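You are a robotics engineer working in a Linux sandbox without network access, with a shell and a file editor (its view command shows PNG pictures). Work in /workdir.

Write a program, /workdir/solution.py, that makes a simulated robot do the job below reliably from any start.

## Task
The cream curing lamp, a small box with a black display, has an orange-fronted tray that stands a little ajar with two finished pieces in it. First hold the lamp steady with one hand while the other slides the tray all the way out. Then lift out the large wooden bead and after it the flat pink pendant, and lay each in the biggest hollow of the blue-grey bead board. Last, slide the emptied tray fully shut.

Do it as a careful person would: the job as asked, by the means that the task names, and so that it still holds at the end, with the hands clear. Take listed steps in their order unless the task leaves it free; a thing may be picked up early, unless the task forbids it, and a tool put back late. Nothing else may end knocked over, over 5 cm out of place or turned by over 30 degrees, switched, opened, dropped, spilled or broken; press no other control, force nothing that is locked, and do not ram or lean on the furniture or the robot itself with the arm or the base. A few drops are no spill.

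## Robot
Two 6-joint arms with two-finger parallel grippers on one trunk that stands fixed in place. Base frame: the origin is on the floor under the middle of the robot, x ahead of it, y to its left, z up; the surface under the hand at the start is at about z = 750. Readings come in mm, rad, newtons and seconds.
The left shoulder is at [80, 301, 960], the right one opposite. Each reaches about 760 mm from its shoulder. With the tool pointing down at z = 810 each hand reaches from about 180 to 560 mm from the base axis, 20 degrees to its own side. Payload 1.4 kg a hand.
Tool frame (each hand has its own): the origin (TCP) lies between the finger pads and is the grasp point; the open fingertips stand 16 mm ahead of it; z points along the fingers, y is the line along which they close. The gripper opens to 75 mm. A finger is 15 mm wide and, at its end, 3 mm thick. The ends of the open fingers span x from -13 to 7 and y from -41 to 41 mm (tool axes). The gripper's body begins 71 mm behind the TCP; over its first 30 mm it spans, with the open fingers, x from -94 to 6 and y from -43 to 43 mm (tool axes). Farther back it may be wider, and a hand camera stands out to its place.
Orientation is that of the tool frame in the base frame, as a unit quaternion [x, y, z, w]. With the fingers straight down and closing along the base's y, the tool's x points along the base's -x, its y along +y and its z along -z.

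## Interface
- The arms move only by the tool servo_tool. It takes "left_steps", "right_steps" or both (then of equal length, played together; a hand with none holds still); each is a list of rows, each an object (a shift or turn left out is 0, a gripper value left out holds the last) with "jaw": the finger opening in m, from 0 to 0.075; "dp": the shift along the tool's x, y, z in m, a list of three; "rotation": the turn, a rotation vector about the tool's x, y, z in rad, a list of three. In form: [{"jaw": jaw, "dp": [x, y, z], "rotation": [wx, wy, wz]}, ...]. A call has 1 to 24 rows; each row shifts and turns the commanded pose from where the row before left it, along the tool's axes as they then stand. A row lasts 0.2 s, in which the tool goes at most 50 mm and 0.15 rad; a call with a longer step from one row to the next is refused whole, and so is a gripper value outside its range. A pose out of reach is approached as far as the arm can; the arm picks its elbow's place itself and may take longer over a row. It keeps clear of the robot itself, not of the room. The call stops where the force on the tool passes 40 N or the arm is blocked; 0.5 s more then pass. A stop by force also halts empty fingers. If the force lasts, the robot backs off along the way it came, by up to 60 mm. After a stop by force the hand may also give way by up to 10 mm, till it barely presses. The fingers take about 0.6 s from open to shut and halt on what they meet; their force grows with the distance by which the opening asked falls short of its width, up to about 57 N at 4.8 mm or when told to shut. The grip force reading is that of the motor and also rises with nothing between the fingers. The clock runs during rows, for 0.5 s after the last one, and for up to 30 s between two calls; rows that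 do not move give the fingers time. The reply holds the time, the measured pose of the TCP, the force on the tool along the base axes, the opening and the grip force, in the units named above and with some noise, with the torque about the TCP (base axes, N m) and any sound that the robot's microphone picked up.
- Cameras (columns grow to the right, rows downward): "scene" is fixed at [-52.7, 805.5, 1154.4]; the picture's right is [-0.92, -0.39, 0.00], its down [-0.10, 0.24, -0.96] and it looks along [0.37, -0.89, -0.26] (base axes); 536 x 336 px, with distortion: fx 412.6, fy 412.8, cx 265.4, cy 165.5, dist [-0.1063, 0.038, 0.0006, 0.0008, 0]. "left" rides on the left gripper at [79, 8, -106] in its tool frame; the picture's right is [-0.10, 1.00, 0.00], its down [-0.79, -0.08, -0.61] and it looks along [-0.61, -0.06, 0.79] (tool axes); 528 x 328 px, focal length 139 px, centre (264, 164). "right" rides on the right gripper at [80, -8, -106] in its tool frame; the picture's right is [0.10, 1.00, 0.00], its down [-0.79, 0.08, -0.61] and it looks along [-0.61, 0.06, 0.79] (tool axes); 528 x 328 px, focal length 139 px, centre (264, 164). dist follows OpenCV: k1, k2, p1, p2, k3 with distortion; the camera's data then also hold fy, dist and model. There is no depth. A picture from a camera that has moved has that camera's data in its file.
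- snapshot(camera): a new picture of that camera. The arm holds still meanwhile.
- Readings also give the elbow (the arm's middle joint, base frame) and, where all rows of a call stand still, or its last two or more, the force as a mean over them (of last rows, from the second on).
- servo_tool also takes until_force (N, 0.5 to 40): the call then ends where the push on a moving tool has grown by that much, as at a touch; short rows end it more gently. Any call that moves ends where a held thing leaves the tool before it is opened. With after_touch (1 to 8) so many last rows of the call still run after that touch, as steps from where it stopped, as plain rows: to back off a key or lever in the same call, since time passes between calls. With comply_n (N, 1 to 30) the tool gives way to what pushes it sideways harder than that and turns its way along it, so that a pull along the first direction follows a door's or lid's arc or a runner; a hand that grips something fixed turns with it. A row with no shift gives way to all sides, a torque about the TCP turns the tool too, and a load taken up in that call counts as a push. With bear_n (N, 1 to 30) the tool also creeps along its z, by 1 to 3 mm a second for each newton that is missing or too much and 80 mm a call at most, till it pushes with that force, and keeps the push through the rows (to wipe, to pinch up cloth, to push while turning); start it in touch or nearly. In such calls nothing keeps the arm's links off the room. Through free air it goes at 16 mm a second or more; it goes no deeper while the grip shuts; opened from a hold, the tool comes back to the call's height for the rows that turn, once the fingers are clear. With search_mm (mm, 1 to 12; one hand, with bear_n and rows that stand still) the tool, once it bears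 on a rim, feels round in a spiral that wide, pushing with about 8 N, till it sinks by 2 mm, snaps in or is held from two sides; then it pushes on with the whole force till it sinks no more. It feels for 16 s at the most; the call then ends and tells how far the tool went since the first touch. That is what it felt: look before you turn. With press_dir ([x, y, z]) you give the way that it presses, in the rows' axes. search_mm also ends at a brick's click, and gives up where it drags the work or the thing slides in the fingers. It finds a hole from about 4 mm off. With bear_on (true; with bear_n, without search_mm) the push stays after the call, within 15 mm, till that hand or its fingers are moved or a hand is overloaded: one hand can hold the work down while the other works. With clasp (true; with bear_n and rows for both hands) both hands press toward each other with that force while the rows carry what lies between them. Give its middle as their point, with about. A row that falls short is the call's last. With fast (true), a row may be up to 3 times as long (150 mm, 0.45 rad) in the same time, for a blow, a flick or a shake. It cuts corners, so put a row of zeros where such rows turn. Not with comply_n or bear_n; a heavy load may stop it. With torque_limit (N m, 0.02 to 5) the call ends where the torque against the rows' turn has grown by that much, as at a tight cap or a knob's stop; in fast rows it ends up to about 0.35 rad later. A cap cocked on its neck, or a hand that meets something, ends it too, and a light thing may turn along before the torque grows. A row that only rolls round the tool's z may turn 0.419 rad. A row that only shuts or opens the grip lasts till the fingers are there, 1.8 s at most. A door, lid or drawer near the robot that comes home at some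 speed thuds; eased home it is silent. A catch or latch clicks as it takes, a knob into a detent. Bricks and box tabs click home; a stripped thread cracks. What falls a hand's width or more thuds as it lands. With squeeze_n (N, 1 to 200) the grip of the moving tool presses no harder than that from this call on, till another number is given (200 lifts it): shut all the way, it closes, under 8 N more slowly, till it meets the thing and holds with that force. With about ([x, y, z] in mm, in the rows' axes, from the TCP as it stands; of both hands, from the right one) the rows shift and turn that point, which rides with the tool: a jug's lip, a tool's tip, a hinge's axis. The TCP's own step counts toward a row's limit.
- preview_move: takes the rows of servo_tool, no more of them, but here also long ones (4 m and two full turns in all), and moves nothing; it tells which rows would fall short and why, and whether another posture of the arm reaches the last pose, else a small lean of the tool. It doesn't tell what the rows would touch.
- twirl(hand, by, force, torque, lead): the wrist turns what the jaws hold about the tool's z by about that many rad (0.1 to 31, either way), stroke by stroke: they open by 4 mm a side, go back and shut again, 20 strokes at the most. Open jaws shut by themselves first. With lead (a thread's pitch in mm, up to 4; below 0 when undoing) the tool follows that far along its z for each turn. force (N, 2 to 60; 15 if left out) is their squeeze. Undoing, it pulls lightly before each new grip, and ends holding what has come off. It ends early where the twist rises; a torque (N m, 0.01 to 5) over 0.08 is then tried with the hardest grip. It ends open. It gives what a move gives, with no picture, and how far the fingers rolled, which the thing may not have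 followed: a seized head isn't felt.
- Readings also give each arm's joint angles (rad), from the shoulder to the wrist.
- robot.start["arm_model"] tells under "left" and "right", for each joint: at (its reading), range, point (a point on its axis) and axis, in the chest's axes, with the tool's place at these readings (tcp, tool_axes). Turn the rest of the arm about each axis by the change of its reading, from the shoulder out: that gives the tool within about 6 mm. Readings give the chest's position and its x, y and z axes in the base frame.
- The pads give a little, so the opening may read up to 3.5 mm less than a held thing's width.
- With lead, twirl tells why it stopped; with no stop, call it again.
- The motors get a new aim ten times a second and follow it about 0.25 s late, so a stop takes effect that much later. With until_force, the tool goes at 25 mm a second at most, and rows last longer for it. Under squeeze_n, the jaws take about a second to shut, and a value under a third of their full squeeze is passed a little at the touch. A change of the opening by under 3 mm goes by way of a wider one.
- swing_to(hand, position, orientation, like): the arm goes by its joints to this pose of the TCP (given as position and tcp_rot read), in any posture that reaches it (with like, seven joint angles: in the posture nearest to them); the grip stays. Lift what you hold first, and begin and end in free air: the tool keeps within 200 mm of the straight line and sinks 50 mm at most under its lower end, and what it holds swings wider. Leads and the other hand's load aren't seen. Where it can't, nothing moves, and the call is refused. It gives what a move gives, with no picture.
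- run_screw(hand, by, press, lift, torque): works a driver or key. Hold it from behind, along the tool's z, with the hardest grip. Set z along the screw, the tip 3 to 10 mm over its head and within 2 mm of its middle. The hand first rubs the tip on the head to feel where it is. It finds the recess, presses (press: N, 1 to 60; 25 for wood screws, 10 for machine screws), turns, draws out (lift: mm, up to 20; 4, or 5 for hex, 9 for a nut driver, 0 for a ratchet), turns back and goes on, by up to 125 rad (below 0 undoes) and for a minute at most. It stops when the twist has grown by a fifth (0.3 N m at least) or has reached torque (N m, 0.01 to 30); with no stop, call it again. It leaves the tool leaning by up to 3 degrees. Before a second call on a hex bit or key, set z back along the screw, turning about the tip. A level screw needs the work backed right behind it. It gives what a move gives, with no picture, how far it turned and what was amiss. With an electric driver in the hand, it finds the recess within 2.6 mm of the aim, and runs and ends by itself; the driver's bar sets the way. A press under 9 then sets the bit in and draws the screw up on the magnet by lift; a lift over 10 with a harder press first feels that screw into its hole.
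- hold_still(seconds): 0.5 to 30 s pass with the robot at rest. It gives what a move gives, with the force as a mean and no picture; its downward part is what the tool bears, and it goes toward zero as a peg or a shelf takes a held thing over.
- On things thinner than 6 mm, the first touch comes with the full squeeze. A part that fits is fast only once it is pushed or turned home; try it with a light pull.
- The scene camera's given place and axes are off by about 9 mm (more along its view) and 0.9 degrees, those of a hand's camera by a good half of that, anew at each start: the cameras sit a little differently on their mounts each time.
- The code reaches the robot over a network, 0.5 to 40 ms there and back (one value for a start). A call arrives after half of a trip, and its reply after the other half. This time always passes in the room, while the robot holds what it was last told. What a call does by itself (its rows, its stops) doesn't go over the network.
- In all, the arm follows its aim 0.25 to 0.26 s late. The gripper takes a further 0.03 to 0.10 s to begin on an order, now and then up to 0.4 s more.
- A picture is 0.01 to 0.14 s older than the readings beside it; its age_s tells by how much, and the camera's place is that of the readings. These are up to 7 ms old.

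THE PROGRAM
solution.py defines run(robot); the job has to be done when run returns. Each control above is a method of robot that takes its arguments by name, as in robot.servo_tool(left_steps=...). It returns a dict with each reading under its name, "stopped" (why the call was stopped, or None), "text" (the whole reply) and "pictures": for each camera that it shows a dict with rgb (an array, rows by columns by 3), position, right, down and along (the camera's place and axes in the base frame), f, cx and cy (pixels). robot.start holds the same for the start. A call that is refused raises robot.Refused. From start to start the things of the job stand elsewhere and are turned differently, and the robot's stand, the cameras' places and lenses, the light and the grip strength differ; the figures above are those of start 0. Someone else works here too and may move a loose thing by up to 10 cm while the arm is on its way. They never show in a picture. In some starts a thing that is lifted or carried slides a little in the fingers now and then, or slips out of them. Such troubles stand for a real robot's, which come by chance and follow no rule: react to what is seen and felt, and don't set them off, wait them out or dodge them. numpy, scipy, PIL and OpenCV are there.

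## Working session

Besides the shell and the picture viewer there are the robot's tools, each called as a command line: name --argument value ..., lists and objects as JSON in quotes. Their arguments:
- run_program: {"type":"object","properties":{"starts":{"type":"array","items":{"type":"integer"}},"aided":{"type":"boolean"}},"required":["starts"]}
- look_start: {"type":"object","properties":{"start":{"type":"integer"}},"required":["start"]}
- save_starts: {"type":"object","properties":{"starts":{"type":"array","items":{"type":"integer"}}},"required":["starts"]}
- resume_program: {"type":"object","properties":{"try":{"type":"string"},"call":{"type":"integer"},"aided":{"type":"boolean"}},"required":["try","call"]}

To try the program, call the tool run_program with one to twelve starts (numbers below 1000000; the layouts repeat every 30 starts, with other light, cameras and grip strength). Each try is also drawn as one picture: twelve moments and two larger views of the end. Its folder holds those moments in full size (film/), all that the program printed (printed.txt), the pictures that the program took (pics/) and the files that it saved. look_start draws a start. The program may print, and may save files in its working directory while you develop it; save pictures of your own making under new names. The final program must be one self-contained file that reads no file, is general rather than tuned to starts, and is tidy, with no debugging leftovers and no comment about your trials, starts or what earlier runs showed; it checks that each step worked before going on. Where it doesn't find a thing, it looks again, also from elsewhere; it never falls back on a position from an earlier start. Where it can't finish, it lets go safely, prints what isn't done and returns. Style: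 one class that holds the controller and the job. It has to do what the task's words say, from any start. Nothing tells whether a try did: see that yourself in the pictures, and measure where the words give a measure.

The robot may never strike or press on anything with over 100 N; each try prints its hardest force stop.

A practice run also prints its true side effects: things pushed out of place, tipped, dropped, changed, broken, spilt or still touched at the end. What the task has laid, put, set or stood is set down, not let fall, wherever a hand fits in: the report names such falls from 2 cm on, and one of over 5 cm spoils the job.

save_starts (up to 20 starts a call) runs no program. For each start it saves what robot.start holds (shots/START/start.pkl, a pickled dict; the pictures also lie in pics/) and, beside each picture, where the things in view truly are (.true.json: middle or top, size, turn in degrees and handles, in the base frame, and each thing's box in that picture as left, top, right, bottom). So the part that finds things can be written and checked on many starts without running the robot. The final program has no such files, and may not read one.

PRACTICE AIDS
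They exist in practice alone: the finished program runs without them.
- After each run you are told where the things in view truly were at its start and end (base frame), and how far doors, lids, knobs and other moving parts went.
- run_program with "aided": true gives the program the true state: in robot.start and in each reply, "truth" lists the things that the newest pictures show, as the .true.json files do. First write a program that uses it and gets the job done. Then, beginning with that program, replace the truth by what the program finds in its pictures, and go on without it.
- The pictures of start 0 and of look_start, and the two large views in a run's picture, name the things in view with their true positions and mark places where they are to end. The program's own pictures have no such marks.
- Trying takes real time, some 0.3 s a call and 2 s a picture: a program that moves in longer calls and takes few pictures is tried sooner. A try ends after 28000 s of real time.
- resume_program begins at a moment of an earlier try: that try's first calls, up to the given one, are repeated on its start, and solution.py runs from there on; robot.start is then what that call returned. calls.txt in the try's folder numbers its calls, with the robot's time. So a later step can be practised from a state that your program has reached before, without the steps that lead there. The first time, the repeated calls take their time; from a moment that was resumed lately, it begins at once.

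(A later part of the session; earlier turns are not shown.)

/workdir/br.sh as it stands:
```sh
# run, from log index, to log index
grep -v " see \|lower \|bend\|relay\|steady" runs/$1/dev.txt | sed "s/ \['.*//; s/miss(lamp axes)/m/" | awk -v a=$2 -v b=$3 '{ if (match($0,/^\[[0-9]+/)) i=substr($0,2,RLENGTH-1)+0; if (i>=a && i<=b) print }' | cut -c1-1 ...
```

```bash
cd /workdir; for f in e1 e2 e3 e4 e5 e6 e7 e8 e9 e10 e11 m2 m3 m4 m5; do echo "=== $f"; head -c 700 $f.py; done; ls runs | grep -E "start(5|35|65|155|305|335|13|43|313|343|22|52|322|352|172)$"
```

```text
=== e1
def run(robot):
    D=Dev(robot)
    try: go(D)
    finally: D.save()
def sw(D,h,p,R):
    try:
        r=D.swing(h,p,R)
        if r: D.show(h,'swing %s'%np.round(p)); D.snap(h)
    except D.r.Refused as e: print(e)
def go(D):
    st=D.r.start
    L=truth(st,'uv resin lamp'); c=np.array(L['centre'],float); y=np.radians(L['yaw'])
    D.swing('right',[300,-250,950],down(0)); D.show('right','swing')
    for yaw,lean,off,z in [(-15,0,40,900),(-15,0,40,865),(-15,0,-20,865),(-15,-12,20,865),(70,0,40,865),(-100,0,40,865),(30,0,40,865),(-15,0,40,950),(-15,20,80,880)]:
        a=np.radians(yaw); p=np.r_[c[:2]+off*np.array([np.cos(a),np.sin(a)]),z]
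        sw(D,'left',p,down(a,np.radians(lean)))
    === e2
def run(robot):
    D=Dev(robot)
    try: go(D)
    finally: D.save()
def sw(D,h,p,R,snap=True):
    try:
        r=D.swing(h,p,R)
        if r:
            D.show(h,'swing %s'%np.round(p))
            if snap: D.snap(h)
    except D.r.Refused as e: print(e)
def mv(D,h,p,R=None,n=1,step=20,**k):
    for i in range(n):
        r=D.servo(h,D.rows(h,p,D.pose(h)[1] if R is None else R,step=step),**k); D.show(h,'mv %s'%np.round(p))
    return r
def tr(D,r):
    for t in r.get('truth',[]):
        if t['name'] in('uv resin lamp','uv lamp tray'): print('   ',t['name'],t['centre'],t.get('yaw'),t.get('now'))
def go(D):
    st=D.r.start
    L=truth(st,'uv resin lamp'); c=np.array(L['centre'],float); c=== e3
def run(robot):
    D=Dev(robot)
    try: go(D)
    finally: D.save()
def sw(D,h,p,R,snap=True):
    try:
        r=D.swing(h,p,R)
        if r and snap: D.snap(h)
        return r
    except D.r.Refused as e: pass
def go(D):
    st=D.r.start; rng=np.random.default_rng(int(st['left_position'][0]*10))
    L=truth(st,'uv resin lamp'); c=np.array(L['centre'],float); c[2]=829; y=np.radians(L['yaw']); RL=rv([0,0,y])
    w=np.array(truth(st,'near bead board big well')['top'],float)
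    park={'left':[260,330,980],'right':[260,-330,980]}
    for h in park: sw(D,h,park[h],down(0),False)
    for h,tg,n in [('left',c+RL@[0,-25,0],7),('right',c+RL@[0,-25,0],5),('right',w,5)]:
        k=0
        for i i=== e4
def run(robot):
    D=Dev(robot)
    try: go(D)
    finally: D.save()
def sw(D,h,p,R,snap=None):
    try:
        r=D.swing(h,p,R)
        if r and snap: D.snap(snap)
        return r
    except D.r.Refused as e: print(e)
def go(D):
    sw(D,'left',[380,200,930],down(0))
    sw(D,'right',[470,-60,900],down(0,np.radians(15)))
    D.servo('left',[{'jaw':0.0}])
    sw(D,'left',[330,90,900],down(0),'right')
    sw(D,'left',[340,70,900],down(np.radians(90)),'right')
    D.servo('left',[{'jaw':0.075}]); D.snap('right')
    sw(D,'left',[330,120,900],down(0),'right')
    sw(D,'left',[330,150,900],down(np.radians(-100)),'right')
    sw(D,'right',[300,-250,900],down(0))
    sw(D,'left',[420,330,850],d=== e5
def run(robot):
    D=Dev(robot)
    try: go(D)
    finally: D.save()
def go(D):
    np.set_printoptions(suppress=True,precision=2,linewidth=200)
    rng=np.random.default_rng(0); out=[]
    for h,p,R in [('left',[330,200,900],down(0)),('left',[480,200,900],down(1.0,0.2)),('right',[600,-200,880],down(0.2,0.45)),('right',[420,0,890],down(0.0,0.25))]:
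        A=D.arm[h]; p=np.array(p,float); D.swing(h,p,R); cp,cR=p.copy(),R.copy()
        qm=lambda:np.array(D.last[h+'_joint angles'])[A.idx]
        for leg in range(7):
            tgt=p+(rng.normal(size=3)*[4,4,4] if leg%3 else rng.normal(size=3)*[10,10,0]+[0,0,-25 if leg%2==0 else 20])
            for it in range(4):
                q=qm(); q=== e6
from ed import *
sub('e_move.py','''    def follow(self, hand, path, jaw=None, slack=False):
        """Run through joint angles, leading each joint by the lag that its friction causes unless it is to go slack."""''',
'''    def follow(self, hand, path, jaw=None, lead=1.0):
        """Run through joint angles, leading each joint by that share of the lag that its friction causes."""''')
sub('e_move.py','''            side, q = turned * (not slack), target
            lag = sag + side * drag + extra * (not slack)
''','''            side, q = turned * lead, target
            lag = sag + side * drag + extra * lead
''')
sub('e_move.py','''                self.margin += 8.0
                raise === e7
from ed import *
cut('g_piece.py','''        direct = self.pair(picks, lays)''','''    def aim_anew''','''        direct = self.pair(picks, lays)
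        if direct is None or direct[0].cost > COST_LIMIT / 2 and self.pieces[name].on == "tray":
            layer = min(lays, key=lambda lay: lay.cost).hand
            spots = [spot for spot in self.relay_places() if self.pair(self.grasps(layer, name, [spot]), lays)]
            relay = self.pair(picks, self.grasps(OTHER[layer], name, spots))
            if relay and (direct is None or relay[0].cost + relay[1].cost < direct[0].cost):
                self.say('relay', relay[0].hand, relay[0].cost, relay[0].lean, relay[1].cost, relay[1].lean, relay=== e8
from ed import *
cut('c_vision.py','''    spokes, radii = circle(0, 0, 1, 0, 32)''','''def loop_heading''','''    spokes, radii = circle(0, 0, 1, 0, 32)[:, :3], np.arange(0, 1.9, 0.04)
    x, y = spokes[:, :2].T
    # The outline's terms: shift, radius, and the oval look of a tilted piece.
    rows, stiffness = np.c_[x, y, 1 + 0 * x, x * x - y * y, 2 * x * y], np.diag([0, 0, 0, 0.6, 0.6])
    for _ in range(4):
        pixels = project(view.picture, carry(plane, size * radii[:, None] * spokes[:, None]))
        values, valid = sample(view.channels[name], pixels), sample(view.free, pixels) > 0.9
        drop = -gaussian_filter1d(values, 2.0, axis=1, order=1) / 0.04 * np.exp(-0.5 * ((radii - 1=== e9
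from ed import *
sub('c_vision.py','np.diag([0, 0, 0, 0.6, 0.6])','np.diag([0, 0, 0, 1, 1]) * (99 if name == "bead" else 0.6)')
sub('c_vision.py','np.mean(tint[:, outer, 0] < 0.09) > 0.4','np.mean(tint[:, outer, 0] < 0.09) > 0.55')
sub('c_vision.py','shape = 0.85 < fit[2] + oval < 1.4 and oval < 0.4 and on_outline > 0.72','shape = 0.9 < fit[2] + oval < 1.4 and oval < 0.4 and on_outline > 0.72')
sub('d_est.py','''            if middle is not None:
                places.append(self.resting_place(eye[:3, 3], carry(eye, middle), name))
''','''            if middle is not None:
                place = self.resting_place(eye[:3, 3], carry(eye, middle), name)
                sight = local(self.fra=== e10
from ed import *
sub('c_vision.py','''    red, shading = np.median(tint[:, inner, 0]), tint[:, inner, 2].std()
''','''    (red, _, light), shading = np.median(tint[:, inner], (0, 1)), tint[:, inner, 2].std()
''')
sub('c_vision.py','''    # Wood is shaded and reddish; resin is even.
    surface = red + min(shading, 0.2) / 2 > 0.16 if''','''    # Wood is reddish, shaded and rather dark; resin is even.
    surface = red + min(shading, 0.2) / 2 - light / 8 > 0.195 if''')
cut('g_piece.py','''    def look_for(self''','''    def grasp(self''','''    def in_tray(self):
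        return resting("tray", "lamp", 0, -10 - self.travel, TRAY_FLOOR)

    def see_other(self, view, name):
        """Keep track=== e11
from ed import *
# joint error shape as a function
sub('b_geom.py','''def eased(steps):''','''def joint_errors(arm, q):
    """Covariance of errors of the joints that turn the tool by some degrees, yet shift it by millimetres only."""
    tool, points, axes = forward(arm, q)
    shifts = np.cross(axes, tool[:3, 3] - points) / 7.0
    return np.linalg.inv(shifts @ shifts.T + np.eye(6) / (2 * DEG) ** 2)


def eased(steps):''')
cut('d_est.py','''            tool, points, axes = forward(arm, self.joints[hand])''','''        self.found = set()''','''            self.mounts[hand] = np.linalg.solve(forward(arm, self.joints[hand])[0], self.mounts[hand])
            self.covariance[STATE[hand + " joi=== m2
def dev_main(J): pass
def run(robot):
    r=robot.snapshot(camera='scene'); r2=robot.snapshot(camera='right')
    print([(t['name'][-5:],t['centre'],t.get('yaw'),t.get('tilt'),t.get('now')) for t in r['truth']+r2['truth'] if t['name'] in('uv resin lamp','uv resin lamp plug','uv resin lamp cord','uv lamp tray')])
=== m3
def dev_main(J):
    done=set(); follow=J.follow; go=J.go; st={'go':False}
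    rng=np.random.default_rng(int(abs(J.joints['left'].sum())*1e4)+1)
    def go2(hand,goal,jaw=None):
        J.rise(hand); st['go']=True
        try: go(hand,goal,jaw)
        finally: st['go']=False
    def follow2(hand,path,jaw=None,lead=1.0):
        if st['go'] and J.holds(hand) and J.held.name not in done:
            done.add(J.held.name); f=rng.uniform(0.1,0.8)
            follow(hand,path[:max(int(len(path)*f),1)])
            J.say('DROP',J.held.name,f,J.tool(hand)[:3,3])
            J.grip(hand,45); J.grip(hand,0); J.command[hand]=None
            raise RuntimeError('dev drop')
        follow(hand,path,jaw=== m4
def dev_main(J):
    J.achieve(2, J.find_things); J.achieve(6, J.open_tray)
    J.find_piece("bead"); J.pick_up("bead"); print("let go", J.achieve(4, J.let_go), J.pieces["bead"].on)
    J.achieve(12, J.bring, "bead")
    J.find_piece("pendant"); J.attempt(J.pick_up, "pendant"); print("let go", J.achieve(4, J.let_go), J.pieces["pendant"].on)
    J.run()
=== m5
def dev_main(J):
    note2=J.note2
    def peek(tag,hand,goal):
        note2(tag,hand,goal)
        if tag in ('lower','pick','gripped','leaned','hold','hook','front'):
            r=J.robot.snapshot(camera='scene')
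            for t in r.get('truth',[]):
                if t['name'] in ('uv resin lamp plug','uv resin lamp cord','uv resin lamp','uv lamp tray'):
                    dprint('      ',{k:v for k,v in t.items() if k not in ('box','size','handles')})
    J.note2=peek
    J.run()
012_start5
019_start13
020_start13
020_start22
030_start5
036_start305
041_start313
042_start313
044_start322
060_start335
063_start343
064_start343
065_start352
```

```bash
cd /workdir; for r in 012_start5 030_start5 019_start13 020_start13 020_start22 042_start313 064_start343; do echo == $r; ls runs/$r | tr '\n' ' '; echo; grep "hold\|hook\|under way\|leaned\|Trouble\|Not done\|done\|front" runs/$r/dev.txt | sed "s/ \['.*//; s/miss(lamp axes)/m/" | cut -c1-130 | head -30; done
```

```text
== 012_start5
calls.txt dev.txt film film.png log.pkl pics printed.txt solution.py 
[29 t41] hold right m [ 0.1 -3.4  1.4] F [ 1.   1.7 10.4] slant 5.0 w 0.0
[38 t48] hook left m [-0.9  0.1  1.9] F [-1.9 -0.   1.4] slant 28.2 w 39.9
[42 t58] leaned left m [  1.6 -41.5   7.4] F [ 8.2 12.7  1.2] slant 26.8 w 40.8
[45 t66] leaned left m [-1.5 -9.7  4.8] F [1.6 4.2 2. ] slant 26.8 w 40.2
[62 t100] hold right m [ 0.3 -1.2  0.4] F [-1.1  3.7  7.7] slant 6.5 w 0.0
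[75 t111] hook left m [-0.4 -3.1  3.1] F [4.1 4.  1.7] slant 31.2 w 39.9
[78 t120] leaned left m [  4.5 -24.9   8. ] F [-3.7 -0.1  2.2] slant 31.8 w 40.5
[81 t126] leaned left m [  1.3 -12.3   7.3] F [ 7.7 11.6  0.9] slant 31.8 w 40.2
[100 t161] hold right m [ 0.  -3.6  0.3] F [0.1 2.8 5.4] slant 6.1 w 0.0
[109 t169] hook left m [-0.1  1.8 -2.4] F [-0.   0.1  1.6] slant 30.0 w 39.9
[113 t179] leaned left m [  7.5 -47.6  10.3] F [-8.6 -2.6  5.3] slant 33.9 w 40.8
[117 t188] leaned left m [ 10.2 -39.1  12.2] F [-2.4  5.9  4.9] slant 33.9 w 40.5
[135 t219] hold right m [-0.3 -3.8 -0.1] F [-0.2 -5.1  8.2] slant 11.5 w 0.0
[145 t228] hook left m [-1.1 -0.5  1.6] F [-0.1  0.4  1.5] slant 31.0 w 39.9
[149 t239] leaned left m [  5.8 -55.5  10.5] F [ 2.3 11.   6.5] slant 37.9 w 40.8
[153 t249] leaned left m [  1.9 -51.7  27.6] F [-1.3  4.6  4. ] slant 37.9 w 40.5
>>> Trouble: the tray is out of reach.
[178 t288] hold right m [ 0.1 -2.3  0.9] F [-1.   6.6  4.4] slant 12.7 w 0.0
[195 t300] hook left m [0.3 1.9 0.2] F [2.8 3.8 2.3] slant 32.7 w 39.9
[199 t311] leaned left m [  6.4 -56.7   9. ] F [1.9 7.8 9.1] slant 40.5 w 40.8
[203 t321] leaned left m [ -4.9 -60.3  41.3] F [-0.2  5.1  2.7] slant 40.5 w 40.5
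>>> Trouble: the left hand cannot reach its goal.
>>> Trouble: the left hand cannot reach its goal.
>>> Trouble: the left hand cannot reach its goal.
>>> Not done: slide the tray out; lay the bead in the big hollow; lay the pendant in the big hollow; shut the tray; see that the b
== 030_start5
calls.txt dev.txt film film.png log.pkl moves.pkl pics printed.txt solution.py 
[35 t65] hold right m [0.3 0.8 1.5] F [1.3 3.6 8.9] slant 17.0 w 0.0
[48 t79] hook left m [ 0.5  2.  -2.3] F [-0.6  0.3  1.6] slant 28.2 w 39.9
[50 t81] under way left m [  1.1 -17.3  -0.8] F [2.7 4.2 0.9] slant 27.3 w 40.2
>>> Trouble: the tray does not slide.
[67 t118] hold right m [-0.7 -0.3  1. ] F [-0.3  0.9  9.6] slant 14.1 w 0.0
[77 t129] hook left m [-0.9  0.5 -0.5] F [-1.3 -0.3  2.9] slant 25.4 w 39.9
[79 t132] under way left m [ -2.6 -19.1   3.3] F [11.8  8.4  1. ] slant 24.7 w 40.2
>>> Trouble: the tray does not slide.
>>> Not done: slide the tray out; lay the bead in the big hollow; lay the pendant in the big hollow; shut the tray; see that the b
== 019_start13
calls.txt dev.txt film film.png log.pkl moves.pkl pics printed.txt solution.py 
[32 t52] hold right m [-0.6  0.3  0.2] F [ 0.8 -0.2  7.3] slant 12.8 w 0.0
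[41 t60] hook left m [ 0.4 -0.8  1.2] F [-0.8  0.7  1.7] slant 5.0 w 40.0
[43 t63] under way left m [-1.1 -4.1  1.1] F [ 3.5  3.6 -0.4] slant 3.9 w 40.0
[46 t68] leaned left m [-0.9  2.   0.9] F [1.4 3.9 1.6] slant 2.6 w 40.1
>>> Trouble: the bead is no longer where it was.
[266 t319] front left m [-0.   0.8 -1.7] F [-1.3 -2.2  2.1] slant 20.0 w 0.0
[270 t328] leaned left m [0.4 0.3 0.8] F [-1.1 -3.1 -0.9] slant 18.6 w 0.0
[283 t345] front left m [ 1.7  1.3 -2.6] F [-0.   0.4  1.6] slant 20.4 w 0.0
[286 t348] leaned left m [1.6 0.5 0.7] F [-8.  -5.9  0. ] slant 17.7 w 0.0
[298 t366] front left m [-0.3  1.9  0.4] F [-0.7  1.3  2.3] slant 19.3 w 0.0
[301 t369] leaned left m [0.4 0.1 1. ] F [-4.1 -3.7 -0.1] slant 18.4 w 0.0
[313 t386] front left m [-1.5 -0.5  1.4] F [1.4 0.5 1.4] slant 22.8 w 0.7
[316 t390] leaned left m [0.3 1.6 2.6] F [-4.9 -4.9 -1.5] slant 18.4 w 0.6
[328 t408] front left m [ 0.2 -0.4 -0.4] F [0.5 0.  1.4] slant 13.2 w 0.1
[331 t411] leaned left m [0.2 0.8 0.9] F [-3.1 -5.7 -1.6] slant 12.4 w 0.0
[343 t432] front left m [-1.4 -0.  -1.3] F [-0.6 -0.2  0.9] slant 18.1 w 0.1
[346 t435] leaned left m [0.1 1.1 1.2] F [-4.5 -3.6 -1.8] slant 17.1 w 0.0
>>> Not done: shut the tray; see that the bead still lies in the big hollow; see that the pendant still lies in the big hollow.
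== 020_start13
calls.txt dev.txt film film.png log.pkl moves.pkl pics printed.txt solution.py 
[33 t54] hold right m [-0.6  0.6  0.5] F [ 1.1 -0.6  7.1] slant 11.2 w 0.0
[42 t63] hook left m [-0.1 -0.6 -0.4] F [-1.1  0.9  0.9] slant 4.1 w 40.0
[44 t65] under way left m [-1.2 -2.8  1.8] F [3.9 3.4 0.1] slant 4.4 w 40.0
[47 t70] leaned left m [-0.8  2.  -0. ] F [5.6 3.9 1.3] slant 5.1 w 40.1
[261 t313] front left m [ 0.5  2.3 -3.7] F [-1.6 -0.2  1.5] slant 17.4 w 0.0
[265 t322] leaned left m [0.5 0.8 0.7] F [-2.6 -4.2 -1.6] slant 14.9 w 0.0
[277 t341] front left m [ 0.3  0.8 -0.6] F [-2.1 -1.8  2.8] slant 11.7 w 0.0
[280 t344] leaned left m [0.9 2.1 1.3] F [-2.9 -4.5 -0.7] slant 21.6 w 0.0
[293 t368] front left m [-0.2 -0.  -0.3] F [ 0.5 -0.3  2.2] slant 11.0 w 0.0
[296 t372] leaned left m [0.8 0.9 0.7] F [-1.4 -4.7 -1.5] slant 17.9 w 0.0
[310 t398] front left m [ 1.7  1.1 -3.3] F [-1.1  0.   1.9] slant 13.7 w 0.7
[313 t402] leaned left m [1.5 2.5 0.6] F [-9.7 -6.4  0.2] slant 17.6 w 0.6
[325 t419] front left m [-1.8  1.1 -1. ] F [ 1.3 -0.2  2. ] slant 23.4 w 0.1
[328 t422] leaned left m [0.4 0.8 1.6] F [-4.8 -4.4 -0.5] slant 16.9 w 0.0
[341 t443] front left m [ 1.2  1.  -1.4] F [ 0.7 -0.6  1.5] slant 20.2 w 0.1
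[344 t446] leaned left m [1.2 0.9 1.4] F [-4.5 -4.  -0.3] slant 16.3 w 0.0
>>> Not done: shut the tray; see that the bead still lies in the big hollow; see that the pendant still lies in the big hollow.
== 020_start22
calls.txt dev.txt film film.png log.pkl moves.pkl pics printed.txt solution.py 
[30 t45] hold right m [-0.4  0.6  2.6] F [-0.3  1.4 13.2] slant 15.3 w 0.0
[39 t54] hook left m [ 0.3  1.4 -1.6] F [0.7 0.5 1.5] slant 6.0 w 40.0
[41 t56] under way left m [-1.5 -2.5  0.8] F [5.6 3.2 1. ] slant 6.6 w 40.0
[44 t61] leaned left m [-1.2  2.4  0.6] F [ 4.8  4.6 -0.2] slant 8.1 w 40.1
[160 t186] front left m [ 0.  -1.1  0.1] F [5.8 4.  0.3] slant 25.9 w 0.0
[164 t196] leaned left m [1.  7.4 1.1] F [-1.6 -4.3 -0.9] slant 17.6 w 0.0
[166 t198] leaned left m [0.2 4.1 1.4] F [-1.7 -4.1 -0.4] slant 17.6 w 0.0
[168 t200] leaned left m [-1.4  0.2  2.4] F [-0.4 -3.7  0. ] slant 17.6 w 0.0
[180 t214] front left m [-0.4  0.1 -1.2] F [ 0.4 -0.2  1.9] slant 15.9 w 0.0
[183 t219] leaned left m [0.4 7.8 4.5] F [-0.3 -3.4  2.4] slant 16.5 w 0.0
[185 t222] leaned left m [0.5 5.5 3.8] F [-3.5 -4.4 -2.3] slant 16.5 w 0.0
[187 t224] leaned left m [1.9 3.  1.8] F [-1.5 -4.1 -1.7] slant 16.5 w 0.0
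[199 t239] front left m [-0.6  0.8 -0.1] F [-1.5  0.5  2.7] slant 16.3 w 0.0
[202 t244] leaned left m [2.1 8.7 1.9] F [-4.7 -4.2 -0.5] slant 17.6 w 0.0
[204 t247] leaned left m [1.7 6.8 2.1] F [-2.6 -3.5 -1.1] slant 17.6 w 0.0
[206 t249] leaned left m [2.2 3.6 1.3] F [-5.1 -3.8 -1.2] slant 17.6 w 0.0
[218 t263] front left m [0.4 0.3 1.1] F [-0.7 -0.3  2.5] slant 10.9 w 0.0
[221 t268] leaned left m [-0.2 11.8  2.3] F [-0.3 -3.5 -0.4] slant 16.7 w 0.0
[223 t271] leaned left m [ 1.3 10.1  1.9] F [ 2.  -3.9  0. ] slant 16.7 w 0.0
[225 t274] leaned left m [ 1.7 10.   2.2] F [ 0.2 -5.5  1.2] slant 16.7 w 0.0
[237 t287] front left m [ 0.1  0.6 -0.4] F [-4.8 -1.   1.2] slant 15.5 w 0.0
[240 t292] leaned left m [ 1.4 13.7  1.9] F [-2.7 -5.8 -1.2] slant 16.7 w 0.0
[242 t295] leaned left m [ 2.7 13.2  1.7] F [-3.7 -4.  -1.1] slant 16.7 w 0.0
[244 t298] leaned left m [ 3.1 12.2  2.9] F [ 0.8 -5.5  0.3] slant 16.7 w 0.0
[256 t311] front left m [-0.4 -0.2 -0.2] F [3.4 1.  2.5] slant 18.7 w 0.0
[259 t316] leaned left m [ 1.9 13.5  2.6] F [-4.4 -6.  -1.4] slant 17.7 w 0.0
[261 t319] leaned left m [ 3.5 12.2  2.2] F [-5.3 -6.3 -0.4] slant 17.7 w 0.0
[263 t322] leaned left m [ 4.6 11.7  2. ] F [-3.4 -5.3 -0.7] slant 17.7 w 0.0
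>>> Not done: shut the tray; see that the bead still lies in the big hollow; see that the pendant still lies in the big hollow.
== 042_start313
calls.txt film film.png printed.txt solution.py 
== 064_start343
calls.txt dev.txt film film.png log.pkl moves.pkl pics printed.txt solution.py 
[35 t62] hold right m [ 0.1 -0.2  0.3] F [1.1 0.9 7.7] slant 14.2 w 0.0
[44 t71] hook left m [ 0.6  0.9 -1. ] F [-1.3 -0.1  2. ] slant 3.7 w 40.0
[46 t73] under way left m [-0.3 -2.5  0. ] F [6.1 3.9 0.1] slant 3.1 w 40.0
[49 t79] leaned left m [0.  4.1 0.1] F [ 4.9  4.5 -0.1] slant 2.0 w 40.3
[51 t82] leaned left m [0.3 4.1 0.6] F [3.7 5.  0.5] slant 2.0 w 40.3
[83 t130] hold right m [0.4 0.5 0.3] F [-1.1 -2.6  6. ] slant 9.1 w 0.0
[196 t266] hold right m [-0.3  0.8 -0.9] F [0.9 4.6 3.7] slant 16.8 w 0.0
[305 t403] front left m [-0.4  1.2 -1.3] F [-0.8 -0.7  1.3] slant 20.2 w 0.0
[309 t412] leaned left m [1.3 2.1 0.8] F [-4.1 -4.7 -0.8] slant 22.8 w 0.0
[322 t431] front left m [ 0.3  0.5 -2.3] F [4.4 2.1 1.6] slant 18.0 w 0.0
[325 t435] leaned left m [1.7 2.6 0. ] F [-5.  -4.7 -0.2] slant 16.7 w 0.0
[337 t454] front left m [ 0.   1.2 -0.7] F [-3.6 -1.9  1.3] slant 17.4 w 0.0
[340 t458] leaned left m [-1.   1.6  2.1] F [-3.2 -5.3 -1.8] slant 18.8 w 0.0
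>>> Not done: shut the tray; see that the bead still lies in the big hollow; see that the pendant still lies in the big hollow.grep: runs/042_start313/dev.txt: No such file or directory
```

```bash
cd /workdir; cmp solution.py final_v3.py && cmp solution.py runs/067_start360/solution.py && echo same
```

```text
same
```

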